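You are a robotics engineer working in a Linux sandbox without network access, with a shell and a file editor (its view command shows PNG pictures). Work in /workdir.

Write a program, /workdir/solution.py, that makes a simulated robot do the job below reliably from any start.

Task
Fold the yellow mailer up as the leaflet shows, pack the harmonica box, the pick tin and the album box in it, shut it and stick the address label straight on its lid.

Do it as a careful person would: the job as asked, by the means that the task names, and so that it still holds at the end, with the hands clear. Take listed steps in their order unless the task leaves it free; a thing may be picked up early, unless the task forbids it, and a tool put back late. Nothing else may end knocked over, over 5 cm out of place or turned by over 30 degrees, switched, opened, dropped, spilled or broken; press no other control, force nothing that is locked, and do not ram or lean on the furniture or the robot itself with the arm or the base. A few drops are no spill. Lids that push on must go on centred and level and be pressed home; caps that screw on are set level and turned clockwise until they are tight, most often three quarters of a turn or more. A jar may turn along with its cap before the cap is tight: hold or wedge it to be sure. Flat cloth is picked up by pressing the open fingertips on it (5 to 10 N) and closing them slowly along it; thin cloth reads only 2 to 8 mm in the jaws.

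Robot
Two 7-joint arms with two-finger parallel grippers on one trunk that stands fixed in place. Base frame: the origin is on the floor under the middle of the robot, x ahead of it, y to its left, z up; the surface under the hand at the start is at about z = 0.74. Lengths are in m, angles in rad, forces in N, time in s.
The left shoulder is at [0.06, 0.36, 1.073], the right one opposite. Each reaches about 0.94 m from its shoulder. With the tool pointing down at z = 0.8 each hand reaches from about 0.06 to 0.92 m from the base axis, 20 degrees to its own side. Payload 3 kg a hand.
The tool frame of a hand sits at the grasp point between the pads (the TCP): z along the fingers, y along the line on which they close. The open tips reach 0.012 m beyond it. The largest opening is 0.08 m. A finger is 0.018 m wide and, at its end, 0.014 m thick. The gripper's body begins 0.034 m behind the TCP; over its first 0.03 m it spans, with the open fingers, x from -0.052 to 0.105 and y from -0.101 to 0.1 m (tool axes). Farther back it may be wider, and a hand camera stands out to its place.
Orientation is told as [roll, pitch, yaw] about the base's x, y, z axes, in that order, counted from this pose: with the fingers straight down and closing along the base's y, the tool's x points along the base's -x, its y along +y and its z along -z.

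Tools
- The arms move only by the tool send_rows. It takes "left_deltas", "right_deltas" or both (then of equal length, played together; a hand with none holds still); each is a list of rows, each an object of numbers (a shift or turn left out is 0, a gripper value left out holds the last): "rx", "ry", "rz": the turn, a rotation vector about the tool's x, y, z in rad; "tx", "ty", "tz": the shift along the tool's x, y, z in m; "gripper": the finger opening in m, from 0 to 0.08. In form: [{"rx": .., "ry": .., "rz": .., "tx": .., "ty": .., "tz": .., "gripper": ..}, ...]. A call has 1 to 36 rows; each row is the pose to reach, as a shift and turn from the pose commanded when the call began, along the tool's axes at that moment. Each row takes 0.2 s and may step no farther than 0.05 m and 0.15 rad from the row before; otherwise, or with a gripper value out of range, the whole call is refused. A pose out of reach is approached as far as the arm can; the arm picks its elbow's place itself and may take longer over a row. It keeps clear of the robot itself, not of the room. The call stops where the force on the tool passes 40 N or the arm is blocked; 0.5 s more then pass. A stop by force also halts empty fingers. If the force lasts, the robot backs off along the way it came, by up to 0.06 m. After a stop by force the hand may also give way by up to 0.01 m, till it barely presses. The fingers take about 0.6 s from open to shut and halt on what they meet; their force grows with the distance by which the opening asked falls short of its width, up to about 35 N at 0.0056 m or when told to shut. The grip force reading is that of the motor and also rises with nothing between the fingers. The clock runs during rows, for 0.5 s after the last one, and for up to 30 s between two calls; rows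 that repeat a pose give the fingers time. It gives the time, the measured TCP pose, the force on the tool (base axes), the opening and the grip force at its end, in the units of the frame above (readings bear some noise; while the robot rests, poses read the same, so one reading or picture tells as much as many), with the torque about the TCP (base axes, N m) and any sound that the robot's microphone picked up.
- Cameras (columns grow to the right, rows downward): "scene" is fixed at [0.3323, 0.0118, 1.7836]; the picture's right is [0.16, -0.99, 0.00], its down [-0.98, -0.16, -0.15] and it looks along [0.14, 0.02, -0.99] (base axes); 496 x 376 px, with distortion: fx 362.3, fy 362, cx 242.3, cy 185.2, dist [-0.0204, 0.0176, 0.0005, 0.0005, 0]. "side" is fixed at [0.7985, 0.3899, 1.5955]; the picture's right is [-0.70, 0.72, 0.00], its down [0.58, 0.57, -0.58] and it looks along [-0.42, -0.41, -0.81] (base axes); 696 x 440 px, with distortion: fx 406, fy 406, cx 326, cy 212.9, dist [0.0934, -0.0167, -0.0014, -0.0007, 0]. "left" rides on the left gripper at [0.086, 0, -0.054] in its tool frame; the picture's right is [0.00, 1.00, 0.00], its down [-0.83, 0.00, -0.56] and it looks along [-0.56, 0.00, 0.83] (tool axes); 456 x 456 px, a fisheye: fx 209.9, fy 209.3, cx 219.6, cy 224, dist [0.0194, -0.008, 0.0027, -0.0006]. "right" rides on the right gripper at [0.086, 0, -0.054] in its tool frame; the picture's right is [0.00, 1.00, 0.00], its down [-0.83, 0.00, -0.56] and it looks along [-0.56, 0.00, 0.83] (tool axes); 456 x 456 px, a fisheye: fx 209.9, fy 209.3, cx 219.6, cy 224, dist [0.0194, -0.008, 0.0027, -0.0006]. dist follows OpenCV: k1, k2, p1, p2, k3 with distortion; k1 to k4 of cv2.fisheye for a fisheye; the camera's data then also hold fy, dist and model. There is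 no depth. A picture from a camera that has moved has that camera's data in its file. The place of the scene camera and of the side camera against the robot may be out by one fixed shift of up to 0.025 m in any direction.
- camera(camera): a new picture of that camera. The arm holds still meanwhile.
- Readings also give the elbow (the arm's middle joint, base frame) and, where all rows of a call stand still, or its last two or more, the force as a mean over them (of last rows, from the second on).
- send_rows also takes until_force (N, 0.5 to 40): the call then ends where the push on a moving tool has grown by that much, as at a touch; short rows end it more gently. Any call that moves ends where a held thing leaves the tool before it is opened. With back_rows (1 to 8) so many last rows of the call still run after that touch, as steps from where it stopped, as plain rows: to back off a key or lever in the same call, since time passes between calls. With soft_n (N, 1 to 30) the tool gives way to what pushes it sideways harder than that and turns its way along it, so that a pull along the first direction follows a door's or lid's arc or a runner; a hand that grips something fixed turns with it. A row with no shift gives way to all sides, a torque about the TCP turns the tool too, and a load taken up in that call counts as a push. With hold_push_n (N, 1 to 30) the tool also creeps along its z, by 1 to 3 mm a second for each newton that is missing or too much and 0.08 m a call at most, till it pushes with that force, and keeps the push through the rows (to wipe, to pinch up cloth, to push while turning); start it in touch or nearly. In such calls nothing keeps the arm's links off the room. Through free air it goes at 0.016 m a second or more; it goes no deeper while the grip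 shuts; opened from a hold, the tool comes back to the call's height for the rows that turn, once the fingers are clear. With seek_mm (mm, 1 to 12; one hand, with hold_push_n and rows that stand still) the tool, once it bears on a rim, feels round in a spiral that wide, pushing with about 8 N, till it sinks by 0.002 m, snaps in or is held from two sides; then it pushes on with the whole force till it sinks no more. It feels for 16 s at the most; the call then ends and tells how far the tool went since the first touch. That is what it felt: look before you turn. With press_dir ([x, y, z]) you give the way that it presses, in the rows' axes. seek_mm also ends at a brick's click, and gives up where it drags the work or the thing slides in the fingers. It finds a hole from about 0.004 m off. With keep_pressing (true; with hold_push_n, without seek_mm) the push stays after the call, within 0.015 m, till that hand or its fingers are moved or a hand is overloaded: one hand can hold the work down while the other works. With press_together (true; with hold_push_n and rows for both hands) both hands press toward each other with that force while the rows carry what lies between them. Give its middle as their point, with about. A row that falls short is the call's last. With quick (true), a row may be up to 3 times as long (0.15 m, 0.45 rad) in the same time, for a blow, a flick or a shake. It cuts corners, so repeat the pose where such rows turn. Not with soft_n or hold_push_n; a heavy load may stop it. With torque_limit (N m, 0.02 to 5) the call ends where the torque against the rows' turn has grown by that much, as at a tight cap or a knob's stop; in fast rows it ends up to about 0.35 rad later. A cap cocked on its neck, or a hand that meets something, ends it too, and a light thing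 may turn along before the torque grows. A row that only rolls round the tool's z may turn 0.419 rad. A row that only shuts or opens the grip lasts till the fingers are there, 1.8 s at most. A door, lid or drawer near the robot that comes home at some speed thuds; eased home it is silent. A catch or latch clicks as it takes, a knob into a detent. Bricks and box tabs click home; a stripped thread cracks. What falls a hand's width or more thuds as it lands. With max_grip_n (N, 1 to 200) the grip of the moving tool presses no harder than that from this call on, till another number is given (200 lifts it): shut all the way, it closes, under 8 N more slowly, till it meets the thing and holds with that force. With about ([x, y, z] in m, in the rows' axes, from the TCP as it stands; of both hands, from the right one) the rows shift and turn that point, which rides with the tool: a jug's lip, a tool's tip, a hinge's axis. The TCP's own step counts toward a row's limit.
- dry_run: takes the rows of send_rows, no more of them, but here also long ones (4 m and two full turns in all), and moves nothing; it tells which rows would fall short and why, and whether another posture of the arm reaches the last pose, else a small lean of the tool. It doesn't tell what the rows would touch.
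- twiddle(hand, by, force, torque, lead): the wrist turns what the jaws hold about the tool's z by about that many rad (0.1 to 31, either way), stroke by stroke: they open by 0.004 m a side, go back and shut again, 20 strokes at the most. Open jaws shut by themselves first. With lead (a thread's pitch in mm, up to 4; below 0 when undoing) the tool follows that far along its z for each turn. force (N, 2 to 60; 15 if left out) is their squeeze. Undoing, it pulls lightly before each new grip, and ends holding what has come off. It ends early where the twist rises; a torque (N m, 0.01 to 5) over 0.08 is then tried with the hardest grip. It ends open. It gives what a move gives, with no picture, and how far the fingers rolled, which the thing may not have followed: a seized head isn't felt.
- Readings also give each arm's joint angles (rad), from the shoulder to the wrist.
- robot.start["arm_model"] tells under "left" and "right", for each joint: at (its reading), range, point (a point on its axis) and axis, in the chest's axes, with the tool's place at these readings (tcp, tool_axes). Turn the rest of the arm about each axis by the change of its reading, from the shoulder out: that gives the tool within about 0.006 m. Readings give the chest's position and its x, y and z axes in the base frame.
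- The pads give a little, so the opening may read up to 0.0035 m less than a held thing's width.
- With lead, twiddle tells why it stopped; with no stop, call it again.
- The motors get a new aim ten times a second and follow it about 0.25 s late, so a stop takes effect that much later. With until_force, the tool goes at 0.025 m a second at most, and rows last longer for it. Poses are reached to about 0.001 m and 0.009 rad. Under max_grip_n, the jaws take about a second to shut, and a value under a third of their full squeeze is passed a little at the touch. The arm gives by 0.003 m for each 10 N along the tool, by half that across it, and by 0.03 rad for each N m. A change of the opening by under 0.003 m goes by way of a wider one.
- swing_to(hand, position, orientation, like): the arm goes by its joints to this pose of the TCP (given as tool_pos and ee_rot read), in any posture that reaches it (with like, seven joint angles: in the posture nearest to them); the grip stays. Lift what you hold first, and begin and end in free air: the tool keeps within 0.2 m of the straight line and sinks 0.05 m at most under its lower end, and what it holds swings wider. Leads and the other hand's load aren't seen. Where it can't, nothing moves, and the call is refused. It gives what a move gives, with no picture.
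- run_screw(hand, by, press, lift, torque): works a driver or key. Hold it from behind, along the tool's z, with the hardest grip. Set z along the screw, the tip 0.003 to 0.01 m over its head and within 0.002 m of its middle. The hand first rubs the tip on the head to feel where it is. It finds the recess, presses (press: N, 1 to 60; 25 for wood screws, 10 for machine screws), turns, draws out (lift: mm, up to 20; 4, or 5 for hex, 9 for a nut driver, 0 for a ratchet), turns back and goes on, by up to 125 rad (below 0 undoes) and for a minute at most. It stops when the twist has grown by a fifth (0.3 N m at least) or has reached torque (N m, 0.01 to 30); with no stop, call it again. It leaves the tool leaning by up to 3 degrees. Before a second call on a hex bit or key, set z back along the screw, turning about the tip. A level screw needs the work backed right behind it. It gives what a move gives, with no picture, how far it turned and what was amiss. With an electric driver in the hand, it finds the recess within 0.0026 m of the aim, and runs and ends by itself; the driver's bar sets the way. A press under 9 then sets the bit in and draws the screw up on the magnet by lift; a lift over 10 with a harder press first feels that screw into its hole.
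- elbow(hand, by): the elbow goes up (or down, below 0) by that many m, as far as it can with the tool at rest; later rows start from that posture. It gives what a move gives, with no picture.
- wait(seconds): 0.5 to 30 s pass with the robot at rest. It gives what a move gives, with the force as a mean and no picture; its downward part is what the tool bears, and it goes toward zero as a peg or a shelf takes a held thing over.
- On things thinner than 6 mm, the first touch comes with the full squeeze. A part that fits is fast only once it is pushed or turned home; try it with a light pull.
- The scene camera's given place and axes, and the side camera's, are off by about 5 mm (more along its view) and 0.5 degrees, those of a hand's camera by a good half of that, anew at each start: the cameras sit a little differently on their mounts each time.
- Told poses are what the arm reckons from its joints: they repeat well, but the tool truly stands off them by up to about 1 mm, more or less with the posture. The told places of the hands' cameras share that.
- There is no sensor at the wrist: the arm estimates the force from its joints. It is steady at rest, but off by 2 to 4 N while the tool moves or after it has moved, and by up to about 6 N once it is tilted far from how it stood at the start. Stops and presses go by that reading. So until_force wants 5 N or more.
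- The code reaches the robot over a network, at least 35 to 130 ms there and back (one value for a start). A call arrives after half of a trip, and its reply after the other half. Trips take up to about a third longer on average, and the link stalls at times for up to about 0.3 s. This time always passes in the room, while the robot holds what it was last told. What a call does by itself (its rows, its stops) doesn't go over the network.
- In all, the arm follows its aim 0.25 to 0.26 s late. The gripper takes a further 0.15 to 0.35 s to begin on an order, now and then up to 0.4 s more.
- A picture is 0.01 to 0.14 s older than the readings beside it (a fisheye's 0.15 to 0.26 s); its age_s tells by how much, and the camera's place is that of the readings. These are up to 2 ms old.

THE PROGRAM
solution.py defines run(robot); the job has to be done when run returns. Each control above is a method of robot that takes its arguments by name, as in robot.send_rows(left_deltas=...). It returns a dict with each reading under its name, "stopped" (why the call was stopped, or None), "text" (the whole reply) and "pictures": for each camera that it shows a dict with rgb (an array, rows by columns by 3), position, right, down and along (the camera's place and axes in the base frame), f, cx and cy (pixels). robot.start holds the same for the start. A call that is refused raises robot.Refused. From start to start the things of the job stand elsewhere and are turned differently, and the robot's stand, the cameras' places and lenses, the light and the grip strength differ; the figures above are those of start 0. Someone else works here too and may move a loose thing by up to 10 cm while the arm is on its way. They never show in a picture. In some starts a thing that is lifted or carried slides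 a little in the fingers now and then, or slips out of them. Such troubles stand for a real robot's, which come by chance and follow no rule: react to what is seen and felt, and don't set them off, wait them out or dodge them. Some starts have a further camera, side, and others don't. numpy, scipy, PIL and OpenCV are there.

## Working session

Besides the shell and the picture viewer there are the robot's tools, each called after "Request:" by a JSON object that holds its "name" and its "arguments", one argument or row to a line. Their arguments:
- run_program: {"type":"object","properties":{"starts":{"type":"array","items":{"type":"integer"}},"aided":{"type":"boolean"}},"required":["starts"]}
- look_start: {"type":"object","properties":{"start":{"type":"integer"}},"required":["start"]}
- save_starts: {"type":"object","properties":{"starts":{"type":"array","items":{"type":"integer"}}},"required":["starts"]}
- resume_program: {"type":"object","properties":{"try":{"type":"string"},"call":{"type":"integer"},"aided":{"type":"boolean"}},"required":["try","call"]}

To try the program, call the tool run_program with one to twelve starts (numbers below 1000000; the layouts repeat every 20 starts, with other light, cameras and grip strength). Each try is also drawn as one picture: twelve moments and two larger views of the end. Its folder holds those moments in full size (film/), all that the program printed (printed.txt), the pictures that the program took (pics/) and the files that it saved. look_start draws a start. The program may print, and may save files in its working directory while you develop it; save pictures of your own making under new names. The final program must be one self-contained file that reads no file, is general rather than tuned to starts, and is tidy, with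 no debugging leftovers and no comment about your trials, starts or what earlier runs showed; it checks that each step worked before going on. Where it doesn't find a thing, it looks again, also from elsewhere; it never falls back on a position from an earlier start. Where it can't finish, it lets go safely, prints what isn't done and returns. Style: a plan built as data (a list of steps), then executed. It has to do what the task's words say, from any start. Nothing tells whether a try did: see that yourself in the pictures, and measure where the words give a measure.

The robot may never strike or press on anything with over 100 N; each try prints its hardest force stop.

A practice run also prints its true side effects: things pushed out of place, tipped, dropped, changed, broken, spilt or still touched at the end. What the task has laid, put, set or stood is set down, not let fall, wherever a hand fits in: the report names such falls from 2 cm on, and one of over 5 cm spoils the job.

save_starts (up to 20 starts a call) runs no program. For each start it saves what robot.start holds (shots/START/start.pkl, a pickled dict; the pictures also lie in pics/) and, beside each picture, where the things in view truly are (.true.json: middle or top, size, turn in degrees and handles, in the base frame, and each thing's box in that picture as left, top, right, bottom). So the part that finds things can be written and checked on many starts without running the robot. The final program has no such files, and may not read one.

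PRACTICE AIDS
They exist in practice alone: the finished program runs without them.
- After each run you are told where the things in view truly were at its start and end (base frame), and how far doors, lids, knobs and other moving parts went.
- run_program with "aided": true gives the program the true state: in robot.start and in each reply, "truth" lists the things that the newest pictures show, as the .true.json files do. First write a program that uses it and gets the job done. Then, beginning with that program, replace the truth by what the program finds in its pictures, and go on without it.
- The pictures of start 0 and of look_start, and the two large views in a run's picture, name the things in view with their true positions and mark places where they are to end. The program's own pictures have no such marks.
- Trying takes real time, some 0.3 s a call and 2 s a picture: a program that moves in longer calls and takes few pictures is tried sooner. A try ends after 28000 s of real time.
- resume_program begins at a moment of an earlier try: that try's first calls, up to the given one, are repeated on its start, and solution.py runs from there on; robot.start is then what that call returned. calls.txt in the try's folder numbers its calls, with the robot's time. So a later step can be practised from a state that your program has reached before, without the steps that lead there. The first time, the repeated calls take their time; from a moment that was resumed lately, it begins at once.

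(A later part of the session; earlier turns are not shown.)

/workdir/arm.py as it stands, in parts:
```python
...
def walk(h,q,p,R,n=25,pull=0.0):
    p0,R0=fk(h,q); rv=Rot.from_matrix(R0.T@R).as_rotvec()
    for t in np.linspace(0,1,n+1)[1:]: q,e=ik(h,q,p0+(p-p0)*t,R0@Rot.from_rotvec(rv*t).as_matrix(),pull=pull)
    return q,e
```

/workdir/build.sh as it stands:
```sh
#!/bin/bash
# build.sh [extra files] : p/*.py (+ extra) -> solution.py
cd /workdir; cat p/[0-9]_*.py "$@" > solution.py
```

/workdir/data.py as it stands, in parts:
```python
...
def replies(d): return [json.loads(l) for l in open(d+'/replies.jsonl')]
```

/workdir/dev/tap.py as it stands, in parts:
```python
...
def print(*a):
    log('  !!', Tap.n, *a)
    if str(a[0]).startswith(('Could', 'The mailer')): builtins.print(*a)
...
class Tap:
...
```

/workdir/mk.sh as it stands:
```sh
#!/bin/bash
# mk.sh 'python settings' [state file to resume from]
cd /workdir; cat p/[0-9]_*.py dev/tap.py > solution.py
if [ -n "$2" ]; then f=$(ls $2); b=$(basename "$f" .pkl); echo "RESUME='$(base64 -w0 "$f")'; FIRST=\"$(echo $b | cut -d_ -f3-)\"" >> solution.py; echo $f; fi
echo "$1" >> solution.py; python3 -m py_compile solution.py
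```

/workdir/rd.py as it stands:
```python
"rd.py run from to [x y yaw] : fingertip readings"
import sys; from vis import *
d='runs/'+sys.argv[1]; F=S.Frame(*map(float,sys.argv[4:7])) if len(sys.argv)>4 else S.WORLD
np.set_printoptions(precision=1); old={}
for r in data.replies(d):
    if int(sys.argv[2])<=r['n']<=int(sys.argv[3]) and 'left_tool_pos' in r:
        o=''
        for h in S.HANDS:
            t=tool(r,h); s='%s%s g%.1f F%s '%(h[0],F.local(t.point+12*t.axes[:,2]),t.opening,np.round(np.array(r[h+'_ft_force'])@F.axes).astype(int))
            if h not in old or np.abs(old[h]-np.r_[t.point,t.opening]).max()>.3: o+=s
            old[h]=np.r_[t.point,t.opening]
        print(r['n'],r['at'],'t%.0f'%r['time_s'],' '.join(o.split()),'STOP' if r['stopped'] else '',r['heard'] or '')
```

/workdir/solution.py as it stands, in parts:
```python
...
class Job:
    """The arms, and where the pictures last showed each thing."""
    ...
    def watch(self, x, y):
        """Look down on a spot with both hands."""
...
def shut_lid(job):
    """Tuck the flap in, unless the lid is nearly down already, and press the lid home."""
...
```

Request:
{"name": "run_program", "arguments": {
  "starts": [806,812,813,717,712,607],
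  "aided": true
}}

```text
start 806: the program ran to its end; ended at 661 s after 292 calls; force stops 0; side effects: none; picture: runs/052_start806/film.png
truly, at the start (base frame, m): yellow mailer middle [0.372, 0.004, 0.742], turned -77.0 degrees; harmonica box middle [0.613, -0.15, 0.75], turned 16.0 degrees; yellow mailer inside top [0.376, 0.004, 0.743], turned -77.0 degrees; pick tin middle [0.328, -0.285, 0.748], turned -117.0 degrees; album box middle [0.627, -0.249, 0.748], turned -71.0 degrees; address label middle [0.598, 0.3, 0.815], turned -66.0 degrees; yellow mailer right inner wall middle [0.418, -0.192, 0.742], turned to -0.0 degrees (shut 90.0, open 0.0); yellow mailer right wall top middle [0.409, -0.155, 0.742], turned to -0.0 degrees (shut 90.0, open 0.0); label feeder middle [0.634, 0.316, 0.777], turned -66.0 degrees; yellow mailer right outer wall middle [0.4, -0.117, 0.742], turned to 0.0 degrees (shut 90.0, open 0.0); yellow mailer right back ear middle [0.485, -0.083, 0.742], turned to -0.0 degrees (shut 90.0, open 0.0); yellow mailer right front ear middle [0.309, -0.124, 0.742], turned to -0.0 degrees (shut 90.0, open 0.0); yellow mailer tuck flap middle [0.634, 0.065, 0.741], turned to 0.0 degrees (shut 90.0, open 0.0); yellow mailer left lid wing middle [0.526, 0.146, 0.742], turned to -0.0 degrees (shut 90.0, open 0.0); yellow mailer right lid wing middle [0.573, -0.056, 0.742], turned to -0.0 degrees (shut 90.0, open 0.0); yellow mailer lid middle [0.549, 0.045, 0.742], turned to -0.0 degrees (shut 90.0, open 0.0)
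truly, at the end (base frame, m): yellow mailer middle [0.472, -0.072, 0.741], turned 171.0 degrees; harmonica box middle [0.479, 0.224, 0.75], turned 75.0 degrees; yellow mailer inside top [0.471, -0.076, 0.743], turned 171.0 degrees; pick tin middle [0.335, 0.277, 0.748], turned 15.0 degrees; album box middle [0.418, 0.276, 0.748], turned -135.0 degrees; address label middle [0.598, 0.3, 0.815], turned -66.0 degrees; yellow mailer lid middle [0.445, -0.252, 0.742], turned to 0.0 degrees (shut 90.0, open 0.0); yellow mailer right front ear middle [0.376, 0.034, 0.742], turned to 0.0 degrees (shut 90.0, open 0.0); yellow mailer tuck flap middle [0.432, -0.338, 0.742], turned to 0.0 degrees (shut 90.0, open 0.0); yellow mailer right lid wing middle [0.342, -0.237, 0.742], turned to 0.0 degrees (shut 90.0, open 0.0); yellow mailer front wall middle [0.485, 0.019, 0.742], turned to 0.8 degrees (shut 90.0, open 0.0); yellow mailer back wall middle [0.458, -0.163, 0.741], turned to -0.0 degrees (shut 90.0, open 0.0); yellow mailer left lid wing middle [0.547, -0.267, 0.742], turned to 0.0 degrees (shut 90.0, open 0.0); yellow mailer right outer wall middle [0.349, -0.053, 0.742], turned to 0.1 degrees (shut 90.0, open 0.0); yellow mailer right back ear middle [0.349, -0.145, 0.742], turned to 0.1 degrees (shut 90.0, open 0.0); yellow mailer right wall top middle [0.311, -0.048, 0.742], turned to 0.0 degrees (shut 90.0, open 0.0)
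truly, parts that move: yellow mailer right inner wall turns from 90 (shut) to 0 (open) degrees: -0 at the start, -0 to -0 on the way, 0 at the end; yellow mailer right wall top turns from 90 (shut) to 0 (open) degrees: -0 at the start, -0 to 0.1 on the way, 0 at the end; yellow mailer right outer wall turns from 90 (shut) to 0 (open) degrees: 0 at the start, 0 to 0.5 on the way, 0.1 at the end; yellow mailer right back ear turns from 90 (shut) to 0 (open) degrees: -0 at the start, -0 to 0.2 on the way, 0.1 at the end; yellow mailer right front ear turns from 90 (shut) to 0 (open) degrees: -0 at the start, -0 to 0.1 on the way, 0 at the end; yellow mailer tuck flap turns from 90 (shut) to 0 (open) degrees: 0 at the start, 0 to 0 on the way, 0 at the end; yellow mailer left lid wing turns from 90 (shut) to 0 (open) degrees: -0 at the start, -0 to -0 on the way, 0 at the end; yellow mailer right lid wing turns from 90 (shut) to 0 (open) degrees: -0 at the start, -0 to 0.1 on the way, 0 at the end

start 812: the program ran to its end; ended at 645 s after 275 calls; force stops 0; side effects: none; picture: runs/052_start812/film.png
truly, at the start (base frame, m): yellow mailer middle [0.378, 0.045, 0.741], turned -81.0 degrees; harmonica box middle [0.28, -0.198, 0.75], turned 88.0 degrees; yellow mailer inside top [0.382, 0.046, 0.743], turned -81.0 degrees; pick tin middle [0.373, -0.245, 0.748], turned -75.0 degrees; album box middle [0.607, -0.138, 0.748], turned 108.0 degrees; address label middle [0.604, 0.349, 0.815], turned -102.0 degrees; yellow mailer right lid wing middle [0.574, -0.028, 0.741], turned to 0.0 degrees (shut 90.0, open 0.0); yellow mailer left lid wing middle [0.542, 0.176, 0.741], turned to 0.0 degrees (shut 90.0, open 0.0); yellow mailer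 lid middle [0.558, 0.074, 0.741], turned to -0.0 degrees (shut 90.0, open 0.0); yellow mailer right back ear middle [0.484, -0.049, 0.741], turned to 0.0 degrees (shut 90.0, open 0.0); yellow mailer tuck flap middle [0.644, 0.087, 0.741], turned to -0.0 degrees (shut 90.0, open 0.0); yellow mailer right inner wall middle [0.409, -0.153, 0.741], turned to 0.0 degrees (shut 90.0, open 0.0); yellow mailer left back ear middle [0.45, 0.168, 0.741], turned to 0.0 degrees (shut 90.0, open 0.0); label feeder middle [0.642, 0.341, 0.777], turned -102.0 degrees; yellow mailer back wall middle [0.469, 0.06, 0.741], turned to -0.0 degrees (shut 90.0, open 0.0); yellow mailer right wall top middle [0.403, -0.115, 0.741], turned to 0.0 degrees (shut 90.0, open 0.0)
truly, at the end (base frame, m): yellow mailer middle [0.474, -0.028, 0.742], turned 172.0 degrees; harmonica box middle [0.488, 0.26, 0.75], turned 165.0 degrees; yellow mailer inside top [0.474, -0.032, 0.743], turned 172.0 degrees; pick tin middle [0.285, 0.308, 0.748], turned 15.0 degrees; album box middle [0.388, 0.324, 0.748], turned 180.0 degrees; address label middle [0.604, 0.349, 0.815], turned -102.0 degrees; yellow mailer lid middle [0.449, -0.209, 0.742], turned to 0.1 degrees (shut 90.0, open 0.0); yellow mailer right front ear middle [0.377, 0.076, 0.742], turned to 0.0 degrees (shut 90.0, open 0.0); yellow mailer tuck flap middle [0.437, -0.295, 0.742], turned to -0.0 degrees (shut 90.0, open 0.0); yellow mailer right lid wing middle [0.347, -0.195, 0.742], turned to 0.0 degrees (shut 90.0, open 0.0); yellow mailer front wall middle [0.487, 0.062, 0.742], turned to 0.9 degrees (shut 90.0, open 0.0); yellow mailer back wall middle [0.461, -0.12, 0.742], turned to -0.0 degrees (shut 90.0, open 0.0); yellow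 mailer left lid wing middle [0.551, -0.223, 0.742], turned to 0.0 degrees (shut 90.0, open 0.0); yellow mailer right back ear middle [0.353, -0.103, 0.742], turned to 0.1 degrees (shut 90.0, open 0.0); yellow mailer right outer wall middle [0.351, -0.011, 0.742], turned to 0.2 degrees (shut 90.0, open 0.0); yellow mailer right wall top middle [0.313, -0.006, 0.742], turned to 0.1 degrees (shut 90.0, open 0.0)
truly, parts that move: yellow mailer right lid wing turns from 90 (shut) to 0 (open) degrees: 0 at the start, 0 to 0 on the way, 0 at the end; yellow mailer left lid wing turns from 90 (shut) to 0 (open) degrees: 0 at the start, 0 to 0 on the way, 0 at the end; yellow mailer lid turns from 90 (shut) to 0 (open) degrees: -0 at the start, -0 to 0.2 on the way, 0.1 at the end; yellow mailer right back ear turns from 90 (shut) to 0 (open) degrees: 0 at the start, 0 to 0.1 on the way, 0.1 at the end; yellow mailer tuck flap turns from 90 (shut) to 0 (open) degrees: -0 at the start, -0 to -0 on the way, -0 at the end; yellow mailer right inner wall turns from 90 (shut) to 0 (open) degrees: 0 at the start, 0 to 0 on the way, 0 at the end; yellow mailer left back ear turns from 90 (shut) to 0 (open) degrees: 0 at the start, 0 to 0.1 on the way, 0.1 at the end; yellow mailer back wall turns from 90 (shut) to 0 (open) degrees: -0 at the start, -0.2 to 1.5 on the way, -0 at the end

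start 813: the program ran to its end; ended at 638 s after 283 calls; force stops 0; side effects: none; picture: runs/052_start813/film.png
truly, at the start (base frame, m): yellow mailer middle [0.495, -0.075, 0.742], turned 21.0 degrees; harmonica box middle [0.377, -0.292, 0.75], turned 28.0 degrees; yellow mailer inside top [0.494, -0.071, 0.743], turned 21.0 degrees; pick tin middle [0.587, -0.252, 0.748], turned 121.0 degrees; album box middle [0.699, -0.215, 0.748], turned 92.0 degrees; address label middle [0.659, 0.28, 0.815], turned -91.0 degrees; label feeder middle [0.698, 0.28, 0.777], turned -91.0 degrees; yellow mailer right lid wing middle [0.526, 0.132, 0.742], turned to -0.0 degrees (shut 90.0, open 0.0); yellow mailer right back ear middle [0.566, 0.049, 0.742], turned to -0.0 degrees (shut 90.0, open 0.0); yellow mailer right inner wall middle [0.683, -0.003, 0.742], turned to -0.0 degrees (shut 90.0, open 0.0); yellow mailer right wall top middle [0.647, -0.016, 0.742], turned to -0.0 degrees (shut 90.0, open 0.0); yellow mailer lid middle [0.43, 0.095, 0.742], turned to -0.0 degrees (shut 90.0, open 0.0); yellow mailer right outer wall middle [0.611, -0.03, 0.742], turned to 0.0 degrees (shut 90.0, open 0.0); yellow mailer tuck flap middle [0.399, 0.176, 0.741], turned to 0.0 degrees (shut 90.0, open 0.0); yellow mailer back wall middle [0.462, 0.011, 0.742], turned to -0.0 degrees (shut 90.0, open 0.0); yellow mailer front wall middle [0.528, -0.161, 0.742], turned to -0.0 degrees (shut 90.0, open 0.0)
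truly, at the end (base frame, m): yellow mailer middle [0.495, -0.063, 0.742], turned 170.0 degrees; harmonica box middle [0.352, -0.38, 0.75], turned 0.0 degrees; yellow mailer inside top [0.494, -0.067, 0.743], turned 170.0 degrees; pick tin middle [0.744, -0.38, 0.748], turned 0.0 degrees; album box middle [0.664, -0.38, 0.748], turned 0.0 degrees; address label middle [0.659, 0.28, 0.815], turned -91.0 degrees; yellow mailer lid middle [0.462, -0.243, 0.742], turned to 0.1 degrees (shut 90.0, open 0.0); yellow mailer right front ear middle [0.403, 0.046, 0.742], turned to 0.0 degrees (shut 90.0, open 0.0); yellow mailer tuck flap middle [0.446, -0.328, 0.742], turned to 0.0 degrees (shut 90.0, open 0.0); yellow mailer front wall middle [0.511, 0.027, 0.742], turned to 0.8 degrees (shut 90.0, open 0.0); yellow mailer right lid wing middle [0.36, -0.224, 0.742], turned to 0.0 degrees (shut 90.0, open 0.0); yellow mailer back wall middle [0.478, -0.154, 0.742], turned to -0.0 degrees (shut 90.0, open 0.0); yellow mailer left lid wing middle [0.564, -0.261, 0.742], turned to 0.0 degrees (shut 90.0, open 0.0); yellow mailer right outer wall middle [0.373, -0.041, 0.742], turned to 0.0 degrees (shut 90.0, open 0.0); yellow mailer right back ear middle [0.37, -0.132, 0.742], turned to 0.1 degrees (shut 90.0, open 0.0); yellow mailer right wall top middle [0.335, -0.034, 0.742], turned to 0.0 degrees (shut 90.0, open 0.0)
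truly, parts that move: yellow mailer right lid wing turns from 90 (shut) to 0 (open) degrees: -0 at the start, -0 to -0 on the way, 0 at the end; yellow mailer right back ear turns from 90 (shut) to 0 (open) degrees: -0 at the start, -0 to 0.8 on the way, 0.1 at the end; yellow mailer right inner wall turns from 90 (shut) to 0 (open) degrees: -0 at the start, -0 to -0 on the way, -0 at the end; yellow mailer right wall top turns from 90 (shut) to 0 (open) degrees: -0 at the start, -0 to 0.1 on the way, 0 at the end; yellow mailer lid turns from 90 (shut) to 0 (open) degrees: -0 at the start, -0 to 0.2 on the way, 0.1 at the end; yellow mailer right outer wall turns from 90 (shut) to 0 (open) degrees: 0 at the start, 0 to 0.4 on the way, 0 at the end; yellow mailer tuck flap turns from 90 (shut) to 0 (open) degrees: 0 at the start, 0 to 0 on the way, 0 at the end; yellow mailer back wall turns from 90 (shut) to 0 (open) degrees: -0 at the start, -0.1 to 1.6 on the way, -0 at the end

start 717: the program ran to its end; ended at 626 s after 275 calls; force stops 0; side effects: none; picture: runs/052_start717/film.png
truly, at the start (base frame, m): yellow mailer middle [0.448, 0.053, 0.741], turned -112.0 degrees; harmonica box middle [0.428, -0.271, 0.75], turned -15.0 degrees; yellow mailer inside top [0.452, 0.052, 0.743], turned -112.0 degrees; pick tin middle [0.285, -0.248, 0.748], turned 53.0 degrees; album box middle [0.563, -0.213, 0.748], turned 16.0 degrees; address label middle [0.601, 0.265, 0.815], turned -59.0 degrees; yellow mailer left back ear middle [0.574, 0.121, 0.741], turned to 0.0 degrees (shut 90.0, open 0.0); yellow mailer left outer wall middle [0.495, 0.168, 0.741], turned to -0.0 degrees (shut 90.0, open 0.0); yellow mailer left wall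 top middle [0.51, 0.204, 0.741], turned to 0.0 degrees (shut 90.0, open 0.0); yellow mailer back wall middle [0.534, 0.019, 0.741], turned to -0.0 degrees (shut 90.0, open 0.0); yellow mailer left lid wing middle [0.656, 0.081, 0.741], turned to 0.0 degrees (shut 90.0, open 0.0); label feeder middle [0.634, 0.285, 0.777], turned -59.0 degrees; yellow mailer left inner wall middle [0.524, 0.24, 0.741], turned to 0.0 degrees (shut 90.0, open 0.0); yellow mailer lid middle [0.618, -0.015, 0.741], turned to -0.0 degrees (shut 90.0, open 0.0); yellow mailer left front ear middle [0.406, 0.189, 0.741], turned to -0.0 degrees (shut 90.0, open 0.0); yellow mailer front wall middle [0.364, 0.088, 0.741], turned to 0.0 degrees (shut 90.0, open 0.0)
truly, at the end (base frame, m): yellow mailer middle [0.451, -0.089, 0.741], turned 173.0 degrees; harmonica box middle [0.288, 0.103, 0.75], turned 60.0 degrees; yellow mailer inside top [0.451, -0.093, 0.743], turned 173.0 degrees; pick tin middle [0.38, 0.269, 0.748], turned 60.0 degrees; album box middle [0.328, 0.199, 0.748], turned 60.0 degrees; address label middle [0.601, 0.265, 0.815], turned -59.0 degrees; yellow mailer lid middle [0.428, -0.27, 0.742], turned to 0.2 degrees (shut 90.0, open 0.0); yellow mailer tuck flap middle [0.417, -0.356, 0.742], turned to -0.0 degrees (shut 90.0, open 0.0); yellow mailer right front ear middle [0.353, 0.015, 0.742], turned to -0.0 degrees (shut 90.0, open 0.0); yellow mailer front wall middle [0.463, 0.002, 0.742], turned to 1.1 degrees (shut 90.0, open 0.0); yellow mailer right lid wing middle [0.325, -0.256, 0.742], turned to 0.1 degrees (shut 90.0, open 0.0); yellow mailer back wall middle [0.439, -0.18, 0.741], turned to -0.0 degrees (shut 90.0, open 0.0); yellow mailer left lid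 wing middle [0.53, -0.282, 0.742], turned to 0.1 degrees (shut 90.0, open 0.0); yellow mailer right back ear middle [0.33, -0.164, 0.742], turned to 0.2 degrees (shut 90.0, open 0.0); yellow mailer right outer wall middle [0.328, -0.073, 0.742], turned to 0.2 degrees (shut 90.0, open 0.0); yellow mailer right wall top middle [0.29, -0.068, 0.742], turned to 0.0 degrees (shut 90.0, open 0.0)
truly, parts that move: yellow mailer left back ear turns from 90 (shut) to 0 (open) degrees: 0 at the start, 0 to 0.1 on the way, 0.1 at the end; yellow mailer left outer wall turns from 90 (shut) to 0 (open) degrees: -0 at the start, -0 to 0.5 on the way, 0.1 at the end; yellow mailer left wall top turns from 90 (shut) to 0 (open) degrees: 0 at the start, 0 to 0.1 on the way, 0 at the end; yellow mailer back wall turns from 90 (shut) to 0 (open) degrees: -0 at the start, -0.2 to 1.8 on the way, -0 at the end; yellow mailer left lid wing turns from 90 (shut) to 0 (open) degrees: 0 at the start, 0 to 0.1 on the way, 0.1 at the end; yellow mailer left inner wall turns from 90 (shut) to 0 (open) degrees: 0 at the start, 0 to 0 on the way, 0 at the end; yellow mailer lid turns from 90 (shut) to 0 (open) degrees: -0 at the start, -0 to 0.2 on the way, 0.2 at the end; yellow mailer left front ear turns from 90 (shut) to 0 (open) degrees: -0 at the start, -0 to 0.1 on the way, 0 at the end

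start 712: the program ran to its end; ended at 647 s after 283 calls; force stops 0; side effects: none; picture: runs/052_start712/film.png
truly, at the start (base frame, m): yellow mailer middle [0.378, 0.045, 0.741], turned -81.0 degrees; harmonica box middle [0.28, -0.198, 0.75], turned 88.0 degrees; yellow mailer inside top [0.382, 0.046, 0.743], turned -81.0 degrees; pick tin middle [0.373, -0.245, 0.748], turned -75.0 degrees; album box middle [0.607, -0.138, 0.748], turned 108.0 degrees; address label middle [0.604, 0.349, 0.815], turned -102.0 degrees; yellow mailer right inner wall middle [0.409, -0.153, 0.741], turned to 0.0 degrees (shut 90.0, open 0.0); yellow mailer right wall top middle [0.403, -0.115, 0.741], turned to 0.0 degrees (shut 90.0, open 0.0); label feeder middle [0.642, 0.341, 0.777], turned -102.0 degrees; yellow mailer left lid wing middle [0.542, 0.176, 0.741], turned to 0.0 degrees (shut 90.0, open 0.0); yellow mailer right back ear middle [0.484, -0.049, 0.741], turned to 0.0 degrees (shut 90.0, open 0.0); yellow mailer left back ear middle [0.45, 0.168, 0.741], turned to 0.0 degrees (shut 90.0, open 0.0); yellow mailer right outer wall middle [0.397, -0.077, 0.741], turned to -0.0 degrees (shut 90.0, open 0.0); yellow mailer right lid wing middle [0.574, -0.028, 0.741], turned to 0.0 degrees (shut 90.0, open 0.0); yellow mailer left wall top middle [0.353, 0.206, 0.741], turned to 0.0 degrees (shut 90.0, open 0.0); yellow mailer left inner wall middle [0.347, 0.244, 0.741], turned to 0.0 degrees (shut 90.0, open 0.0)
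truly, at the end (base frame, m): yellow mailer middle [0.475, -0.025, 0.742], turned 171.0 degrees; harmonica box middle [0.483, 0.26, 0.75], turned 165.0 degrees; yellow mailer inside top [0.474, -0.029, 0.743], turned 171.0 degrees; pick tin middle [0.286, 0.308, 0.748], turned 15.0 degrees; album box middle [0.39, 0.323, 0.748], turned 180.0 degrees; address label middle [0.604, 0.349, 0.815], turned -102.0 degrees; yellow mailer lid middle [0.447, -0.205, 0.742], turned to 0.1 degrees (shut 90.0, open 0.0); yellow mailer right front ear middle [0.38, 0.081, 0.742], turned to -0.0 degrees (shut 90.0, open 0.0); yellow mailer tuck flap middle [0.434, -0.291, 0.742], turned to -0.0 degrees (shut 90.0, open 0.0); yellow mailer right lid wing middle [0.345, -0.189, 0.742], turned to 0.0 degrees (shut 90.0, open 0.0); yellow mailer front wall middle [0.489, 0.066, 0.742], turned to 1.0 degrees (shut 90.0, open 0.0); yellow mailer back wall middle [0.461, -0.116, 0.742], turned to -0.0 degrees (shut 90.0, open 0.0); yellow mailer left lid wing middle [0.549, -0.221, 0.742], turned to 0.0 degrees (shut 90.0, open 0.0); yellow mailer right outer wall middle [0.352, -0.006, 0.742], turned to 0.1 degrees (shut 90.0, open 0.0); yellow mailer right back ear middle [0.352, -0.098, 0.742], turned to 0.1 degrees (shut 90.0, open 0.0); yellow mailer right wall top middle [0.314, 0.0, 0.742], turned to 0.0 degrees (shut 90.0, open 0.0)
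truly, parts that move: yellow mailer right inner wall turns from 90 (shut) to 0 (open) degrees: 0 at the start, 0 to 0 on the way, 0 at the end; yellow mailer right wall top turns from 90 (shut) to 0 (open) degrees: 0 at the start, 0 to 0.1 on the way, 0 at the end; yellow mailer left lid wing turns from 90 (shut) to 0 (open) degrees: 0 at the start, 0 to 0 on the way, 0 at the end; yellow mailer right back ear turns from 90 (shut) to 0 (open) degrees: 0 at the start, 0 to 0.2 on the way, 0.1 at the end; yellow mailer left back ear turns from 90 (shut) to 0 (open) degrees: 0 at the start, 0 to 0 on the way, 0 at the end; yellow mailer right outer wall turns from 90 (shut) to 0 (open) degrees: -0 at the start, -0 to 0.5 on the way, 0.1 at the end; yellow mailer right lid wing turns from 90 (shut) to 0 (open) degrees: 0 at the start, 0 to 0 on the way, 0 at the end; yellow mailer left wall top turns from 90 (shut) to 0 (open) degrees: 0 at the start, 0 to 0.1 on the way, 0 at the end

start 607: the program ran to its end; ended at 635 s after 272 calls; force stops 0; side effects: none; picture: runs/052_start607/film.png
truly, at the start (base frame, m): yellow mailer middle [0.49, -0.028, 0.742], turned -89.0 degrees; harmonica box middle [0.5, -0.288, 0.752], turned -164.0 degrees; yellow mailer inside top [0.494, -0.028, 0.743], turned -89.0 degrees; pick tin middle [0.346, -0.234, 0.748], turned 135.0 degrees; album box middle [0.612, -0.252, 0.748], turned 78.0 degrees; address label middle [0.595, 0.294, 0.815], turned -113.0 degrees; label feeder middle [0.631, 0.279, 0.777], turned -113.0 degrees; yellow mailer left back ear middle [0.579, 0.083, 0.741], turned to 0.0 degrees (shut 90.0, open 0.0); yellow mailer left inner wall middle [0.487, 0.173, 0.742],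 turned to -0.0 degrees (shut 90.0, open 0.0); yellow mailer left wall top middle [0.488, 0.134, 0.742], turned to -0.0 degrees (shut 90.0, open 0.0); yellow mailer left lid wing middle [0.671, 0.078, 0.741], turned to 0.0 degrees (shut 90.0, open 0.0); yellow mailer left outer wall middle [0.488, 0.096, 0.742], turned to -0.0 degrees (shut 90.0, open 0.0); yellow mailer right inner wall middle [0.493, -0.229, 0.741], turned to -0.0 degrees (shut 90.0, open 0.0); leaflet middle [0.897, 0.099, 0.873], turned -80.0 degrees; yellow mailer back wall middle [0.582, -0.027, 0.741], turned to 0.0 degrees (shut 90.0, open 0.0); yellow mailer right wall top middle [0.492, -0.191, 0.742], turned to -0.0 degrees (shut 90.0, open 0.0)
truly, at the end (base frame, m): yellow mailer middle [0.492, -0.089, 0.742], turned 172.0 degrees; harmonica box middle [0.34, 0.14, 0.75], turned -120.0 degrees; yellow mailer inside top [0.492, -0.093, 0.743], turned 172.0 degrees; pick tin middle [0.336, 0.239, 0.748], turned 135.0 degrees; album box middle [0.404, 0.228, 0.748], turned 45.0 degrees; address label middle [0.595, 0.294, 0.815], turned -113.0 degrees; yellow mailer lid middle [0.466, -0.27, 0.742], turned to 0.1 degrees (shut 90.0, open 0.0); yellow mailer tuck flap middle [0.454, -0.355, 0.742], turned to -0.0 degrees (shut 90.0, open 0.0); yellow mailer right front ear middle [0.396, 0.016, 0.742], turned to 0.0 degrees (shut 90.0, open 0.0); yellow mailer right lid wing middle [0.364, -0.255, 0.742], turned to 0.0 degrees (shut 90.0, open 0.0); yellow mailer front wall middle [0.505, 0.002, 0.742], turned to 1.0 degrees (shut 90.0, open 0.0); yellow mailer back wall middle [0.479, -0.18, 0.742], turned to -0.0 degrees (shut 90.0, open 0.0); yellow mailer left lid wing middle [0.569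, -0.284, 0.742], turned to 0.0 degrees (shut 90.0, open 0.0); yellow mailer right back ear middle [0.37, -0.163, 0.742], turned to 0.1 degrees (shut 90.0, open 0.0); yellow mailer right outer wall middle [0.37, -0.071, 0.742], turned to 0.2 degrees (shut 90.0, open 0.0); yellow mailer right wall top middle [0.331, -0.066, 0.742], turned to 0.0 degrees (shut 90.0, open 0.0)
truly, parts that move: yellow mailer left back ear turns from 90 (shut) to 0 (open) degrees: 0 at the start, 0 to 0 on the way, 0 at the end; yellow mailer left inner wall turns from 90 (shut) to 0 (open) degrees: -0 at the start, -0 to -0 on the way, 0 at the end; yellow mailer left wall top turns from 90 (shut) to 0 (open) degrees: -0 at the start, -0 to 0.1 on the way, -0 at the end; yellow mailer left lid wing turns from 90 (shut) to 0 (open) degrees: 0 at the start, 0 to 0 on the way, 0 at the end; yellow mailer left outer wall turns from 90 (shut) to 0 (open) degrees: -0 at the start, -0 to 0.4 on the way, 0.1 at the end; yellow mailer right inner wall turns from 90 (shut) to 0 (open) degrees: -0 at the start, -0 to -0 on the way, 0 at the end; yellow mailer back wall turns from 90 (shut) to 0 (open) degrees: 0 at the start, -0.2 to 1.4 on the way, -0 at the end; yellow mailer right wall top turns from 90 (shut) to 0 (open) degrees: -0 at the start, -0 to 0.1 on the way, 0 at the end
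```

```bash
cd /workdir && ./build.sh; grep -h RES runs/052*/log.txt | awk '{t[$2]+=$4; n[$2]++; if($3=="stop") s[$2]++} END{for(k in t) print k,n[k],s[k]+0,t[k]}'; grep -h "RES.*stop" runs/052*/log.txt; grep -h '!!' runs/052*/log.txt | cut -c1-80;  grep -h RES runs/052_start806/log.txt | head -4
```

```text
A 18 0 231.2
B 18 0 230.8
D 18 0 231.3
E 18 0 230.6
RES B ok 12.700000000000017 [-1.0, -6.3, 14.9]
RES D ok 12.799999999999955 [-1.8, -7.8, 17.0]
RES E ok 12.900000000000034 [-1.9, -7.5, 17.4]
RES A ok 12.800000000000011 [-1.0, -4.2, 17.8]
```

```bash
cd /workdir; for d in runs/052_*; do python3 - <<E
import json
R=[json.loads(l) for l in open('$d/replies.jsonl')]
print('$d regrips',[r['n'] for r in R if r['at'].startswith('pick_up')], 'lifts', sum(r['at'].startswith('lift') for r in R))
E
done; ./mk.sh 'USE_TRUTH=False'; cat >> solution.py <<'E'
def run(robot):
    job = Job(Tap(robot)); job.watch(470, -70)
    job.mailer = dict(x=470, y=-40, yaw=180, lid=80, flap=88)
    shut_lid(job); job.watch(470, -70)
E
```

```text
runs/052_start607 regrips [] lifts 3
runs/052_start712 regrips [58] lifts 4
runs/052_start717 regrips [] lifts 3
runs/052_start806 regrips [] lifts 4
runs/052_start812 regrips [] lifts 3
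runs/052_start813 regrips [] lifts 3
```

Request:
{"name": "run_program", "arguments": {
  "starts": [0],
  "aided": true
}}

```text
start 0: the program ran to its end; ended at 43 s after 21 calls; force stops 0; side effects: none; picture: runs/053_start0/film.png
truly, at the start (base frame, m): yellow mailer middle [0.486, 0.079, 0.742], turned 138.0 degrees; harmonica box middle [0.305, -0.247, 0.75], turned 3.0 degrees; yellow mailer inside top [0.483, 0.076, 0.743], turned 138.0 degrees; pick tin middle [0.629, -0.18, 0.748], turned 91.0 degrees; album box middle [0.439, -0.325, 0.748], turned 93.0 degrees; address label middle [0.527, 0.345, 0.815], turned -90.0 degrees; yellow mailer right front ear middle [0.465, 0.22, 0.742], turned to -0.0 degrees (shut 90.0, open 0.0); yellow mailer front wall middle [0.548, 0.147, 0.742], turned to -0.0 degrees (shut 90.0, open 0.0); yellow mailer right outer wall middle [0.394, 0.162, 0.742], turned to 0.0 degrees (shut 90.0, open 0.0); label feeder middle [0.566, 0.345, 0.777], turned -90.0 degrees; yellow mailer right wall top middle [0.365, 0.188, 0.742], turned to -0.0 degrees (shut 90.0, open 0.0); yellow mailer right inner wall middle [0.337, 0.214, 0.742], turned to -0.0 degrees (shut 90.0, open 0.0); yellow mailer right back ear middle [0.344, 0.086, 0.742], turned to -0.0 degrees (shut 90.0, open 0.0); yellow mailer left front ear middle [0.628, 0.072, 0.742], turned to -0.0 degrees (shut 90.0, open 0.0); yellow mailer back wall middle [0.424, 0.011, 0.742], turned to -0.0 degrees (shut 90.0, open 0.0); yellow mailer left outer wall middle [0.578, -0.004, 0.742], turned to 0.0 degrees (shut 90.0, open 0.0)
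truly, at the end (base frame, m): yellow mailer middle [0.486, 0.079, 0.742], turned 138.0 degrees; harmonica box middle [0.305, -0.247, 0.75], turned 3.0 degrees; yellow mailer inside top [0.483, 0.076, 0.743], turned 138.0 degrees; pick tin middle [0.629, -0.18, 0.748], turned 91.0 degrees; album box middle [0.439, -0.325, 0.748], turned 93.0 degrees; address label middle [0.527, 0.345, 0.815], turned -90.0 degrees; yellow mailer right outer wall middle [0.394, 0.162, 0.742], turned to 0.0 degrees (shut 90.0, open 0.0); yellow mailer right back ear middle [0.344, 0.086, 0.742], turned to -0.0 degrees (shut 90.0, open 0.0); yellow mailer right wall top middle [0.365, 0.188, 0.742], turned to -0.0 degrees (shut 90.0, open 0.0); yellow mailer back wall middle [0.424, 0.011, 0.742], turned to -0.0 degrees (shut 90.0, open 0.0); yellow mailer right front ear middle [0.465, 0.22, 0.742], turned to -0.0 degrees (shut 90.0, open 0.0); yellow mailer left lid wing middle [0.44, -0.125, 0.742], turned to -0.0 degrees (shut 90.0, open 0.0); yellow mailer front wall middle [0.548, 0.147, 0.742], turned to -0.0 degrees (shut 90.0, open 0.0); yellow mailer right inner wall middle [0.337, 0.214, 0.742], turned to -0.0 degrees (shut 90.0, open 0.0); yellow mailer right lid wing middle [0.287, 0.014, 0.742], turned to -0.0 degrees (shut 90.0, open 0.0); yellow mailer tuck flap middle [0.305, -0.12, 0.741], turned to 0.0 degrees (shut 90.0, open 0.0)
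truly, parts that move: yellow mailer right front ear turns from 90 (shut) to 0 (open) degrees: -0 at the start, -0 to -0 on the way, -0 at the end; yellow mailer front wall turns from 90 (shut) to 0 (open) degrees: -0 at the start, -0 to -0 on the way, -0 at the end; yellow mailer right outer wall turns from 90 (shut) to 0 (open) degrees: 0 at the start, 0 to 0 on the way, 0 at the end; yellow mailer right wall top turns from 90 (shut) to 0 (open) degrees: -0 at the start, -0 to -0 on the way, -0 at the end; yellow mailer right inner wall turns from 90 (shut) to 0 (open) degrees: -0 at the start, -0 to -0 on the way, -0 at the end; yellow mailer right back ear turns from 90 (shut) to 0 (open) degrees: -0 at the start, -0 to -0 on the way, -0 at the end; yellow mailer left front ear turns from 90 (shut) to 0 (open) degrees: -0 at the start, -0 to -0 on the way, -0 at the end; yellow mailer back wall turns from 90 (shut) to 0 (open) degrees: -0 at the start, -0 to -0 on the way, -0 at the end
```

```bash
cd /workdir && python3 rd.py 053_start0 1 30; ./build.sh; python3 - <<'E'
import ast,re,collections
s=open('/workdir/solution.py').read(); t=ast.parse(s)
print(len(s.splitlines()),'lines; long:',[i for i,l in enumerate(s.splitlines(),1) if len(l)>120])
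names=collections.Counter(re.findall(r'[A-Za-z_]\w*',s))
defs=[n.name for n in ast.walk(t) if isinstance(n,(ast.FunctionDef,ast.ClassDef))]+[n.id for n in ast.walk(t) if isinstance(n,ast.Name) and isinstance(n.ctx,ast.Store)]+[a.asname or a.name for n in ast.walk(t) if isinstance(n,(ast.Import,ast.ImportFrom)) for a in n.names]
print('once:',[d for d in set(defs) if names[d]<2])
for f in ast.walk(t):
    if isinstance(f,ast.FunctionDef):
        loads={n.id for n in ast.walk(f) if isinstance(n,ast.Name) and isinstance(n.ctx,ast.Load)}
        un=({n.id for n in ast.walk(f) if isinstance(n,ast.Name) and isinstance(n.ctx,ast.Store)}|{a.arg for a in f.args.args})-loads-{'_','self'}
        if un: print(f.name,un)
print(re.findall(r'\n{4,}',s), [l for l in s.splitlines() if '#' in l and '-----' not in l], re.findall(r'open\(|truth|pickle|json',s))
E
sed -n '/^def tall_things/,/^def in_the_way/p' solution.py
```

```text
1 __init__:576 t1 l[483.5 190.3 272. ] g80.1 F[0 0 0] r[ 532.6 -280.3 323.8] g80.1 F[0 0 0]  
2 rise:662 t2 l[483.3 190. 319.9] g80.1 F[0 0 0]  
3 watch:865 t4 r[ 419.8 -250.3 319.9] g80.1 F[ 1 2 -1]  
4 watch:865 t5 l[419.6 109.9 319.3] g80.1 F[2 0 0]  
5 watch:866 t7 l[419.7 110. 319.4] g0.0 F[ 2 -1 0] r[ 419.8 -250.2 319.9] g0.0 F[ 0 2 -1]  
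8 stand_aside:853 t9 l[380. 359.9 319.9] g0.0 F[0 0 0] r[ 419.8 -249.8 319.8] g0.0 F[ 1 2 -1]  
9 stand_aside:853 t11 l[159.7 630. 320.4] g0.0 F[1 0 0]  
10 shut_lid:1344 t14 r[469.5 -57.3 117. ] g80.1 F[0 1 1]  
11 shut_lid:1345 t22 r[470.1 -57.4 82. ] g80.1 F[2 1 0]  
12 shut_lid:1345 t25 r[470.1 -57.4 67.8] g80.1 F[1 2 1]  
13 shut_lid:1346 t32   
14 shut_lid:1347 t34 r[470.3 -55.4 110.8] g80.1 F[ 2 1 -1]  
15 rise:662 t36 r[470. -55.4 320.2] g80.1 F[ 2 0 -1]  
16 watch:865 t38 r[ 419.9 -249.9 319.8] g80.1 F[ 2 -1 -2]  
17 watch:865 t39 l[380.3 359.7 319.7] g0.0 F[1 1 1] r[ 419.5 -250.4 319.9] g80.1 F[ 0 -1 -1]  
18 watch:865 t41 l[420.4 109.4 320.1] g0.0 F[0 0 1]  
19 watch:866 t43 l[420.6 109.9 320.4] g0.0 F[0 0 1] r[ 419.6 -249.9 319.8] g0.0 F[ 1 -1 -2]  
1770 lines; long: []
once: ['__call__']
[] ['HAND = [rectangle(-35, 35, -112, 112), rectangle(-125, 125, -30, 30)]  # either way round, and with room to spare', '# A station is a place of the mailer: where the arms like it, how far from there they still manage, its yaw,', '# what must lie on the table, and the room that the mailer and the hands take up near the table.', '# A crease springs back by about a third, so each is folded well beyond square and held there.', '    # The fingertips feel for the table with a corner, which meets it more gently than their flat end.', '    # With the back wall leaning, its ear lifts the wall top so that the tabs pass over the base.', "# Where each item goes: x, the hand camera's azimuth, the hand's tilt, the fingertips' height and the grip's depth.", '# The label bends between its thirds. One third juts out from the feeder and serves as a tab.', '    # Fingers that point away from the robot need the forearm rolled over and the elbow to one side.', '# A step is done when its folds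 rest between their least and most angles and its check holds.', '# The steps that it needs are seen to before each try, since things may have been moved meanwhile.'] []
def tall_things(job):
    return job.obstacles | ground([rectangle(-88, 88, -58, 180)] * len(job.latched), [job.box])


def way_out(job, name, hand, place, view):
    """The nearest frame where there is room to grip an item and carry it off, unless there is where it lies."""
    length, width = ITEMS[name][:2]
    fingers, body = [rectangle(-7, 7, -width / 2 - 18, width / 2 + 18)], [SHAPES[name].plates[name].corners]
    tall = tall_things(job)
    others = item_ground({other: find_item([view], other, job.table) or job.items[other]
                          for other in ITEMS.keys() - job.stowed - {name}}, 0)

    def cramped(margin):
        return ((overlap(place.yaw, (clearance(others) <= margin, fingers), (clearance(tall) <= margin, GRIPPER)) > 0.5)
                | ~open_way(job.obstacles, job.box.origin, length / 2 + margin))

    distance = np.linalg.norm(MAP - place.origin[:2], axis=2)
    if not cramped(0).flat[np.argmin(distance)]:
        return None
    snags = on_the_way(overlap(place.yaw, (others | tall | (job.table == 0), body)), place.origin).mean(0)
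    unfit = cramped(12) | (np.abs(reach(hand, MAP) - 530) > 260)
    return cheapest(distance * (1 + snags / 3) + 1e4 * unfit, place.yaw)


def drag(job, name, hand, goal):
    """Drag an item with the shut fingertips on its top and the hand leaning away from what stands near."""
    arms, place, top, tall = job.arms, Frame.of(job.items[name]), ITEMS[name].height, tall_things(job)

    def finger(azimuth, height):
        return Frame(place.x, place.y, azimuth)((0, 0, height), ry(14) @ down(0), (8, 0, 12), 0)

    def trouble(azimuth):
        outline = ground(GRIPPER, [Frame(place.x, place.y, azimuth)], 15)
        return 3 * (outline & tall).sum() + (wrist_roll(hand, finger(azimuth, 0)) / 30) ** 4

    best = min(range(0, 360, 15), key=trouble)
    arms.travel({hand: finger(best, top + 10)}, 20)
    arms.set_down(hand, top - 3)
    job.items[name].update(x=goal.x, y=goal.y)
    there = shifted(arms.pose(hand), goal.origin - place.origin - (0, 0, 2.5))
    arms.move({hand: [there, at_height(there, LOW)]}, 6)


def take_hold(job, name, hand, depth):
    """Look at an item from close above, drag it free if need be and grip it so deep. Give where it was gripped."""
    arms, item = job.arms, ITEMS[name]
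    for _ in range(4):
        place = Frame.of(job.items[name])
        arms.travel({hand: held_out(hand, grasp_pose(hand, place, 85, 75), 320)})
        arms.wait(0.5)
        view = job.view(hand)
        found = find_item([view], name, job.table)
        need(found, f"the {name} is not where it was")
        job.items[name] = found
        if Frame.of(found).near(place, 15, 15, period=180):
            azimuth = np.degrees(np.arctan2(*arms.aim[hand].axes[1::-1, 0]))
            place = Frame(found["x"], found["y"], azimuth + wrap(found["yaw"] - azimuth, 180))
            goal = way_out(job, name, hand, place, view)
            if not goal:
                break
            drag(job, name, hand, goal)
    else:
        raise Setback(f"the {name} does not come to lie free")
    arms.move({hand: place((0, 0, item.height + 14), down(0), opening=item.width + 14)}, 20, hold=1)
    arms.move({hand: place((0, 0, item.height - depth), down(0))}, 5, until_force=12)
    arms.grip(hand, 0)
    need(holding(arms, hand, name), f"the {name} is not in the jaws")
    return place


def shows_in_place(view, name, place):
    """Whether an item's colour ends where its end toward the camera should be."""
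    length, _, height, colour = ITEMS[name]
    lines = [[(length / 2 + x, y, height / 2) for y in range(-12, 13, 3)] for x in (-12, 12)]
    inside, beyond = view.sample(view.colours[colour], view.project(place.world(lines))).mean(1)
    return inside > beyond + 0.15


def pick_up(job, name, hand, depth):
    """Lift an item over its like. One that does not show in the middle of the jaws is gripped anew first."""
    arms = job.arms

    def lift():
        over = at_height(arms.aim[hand], LOW)
        arms.move({hand: blend(over, held_out(hand, over, 320), 0.25)}, 12)

    job.stand_alone(hand, Frame.of(job.items[name]).origin)
    place = take_hold(job, name, hand, depth)
    if not shows_in_place(job.view(hand), name, place):
        arms.grip(hand, ITEMS[name].width + 14)
        lift()
        take_hold(job, name, hand, depth)
    lift()


def in_the_way(job):
```

```bash
cd /workdir && cp solution.py /tmp/sol_before.py && ./build.sh && cmp solution.py /tmp/sol_before.py && wc -l solution.py && python -c "import ast;ast.parse(open('solution.py').read())" && grep -n -i "truth\|open(\|imwrite\|\.save" solution.py | head
```

```text
1770 solution.py
```

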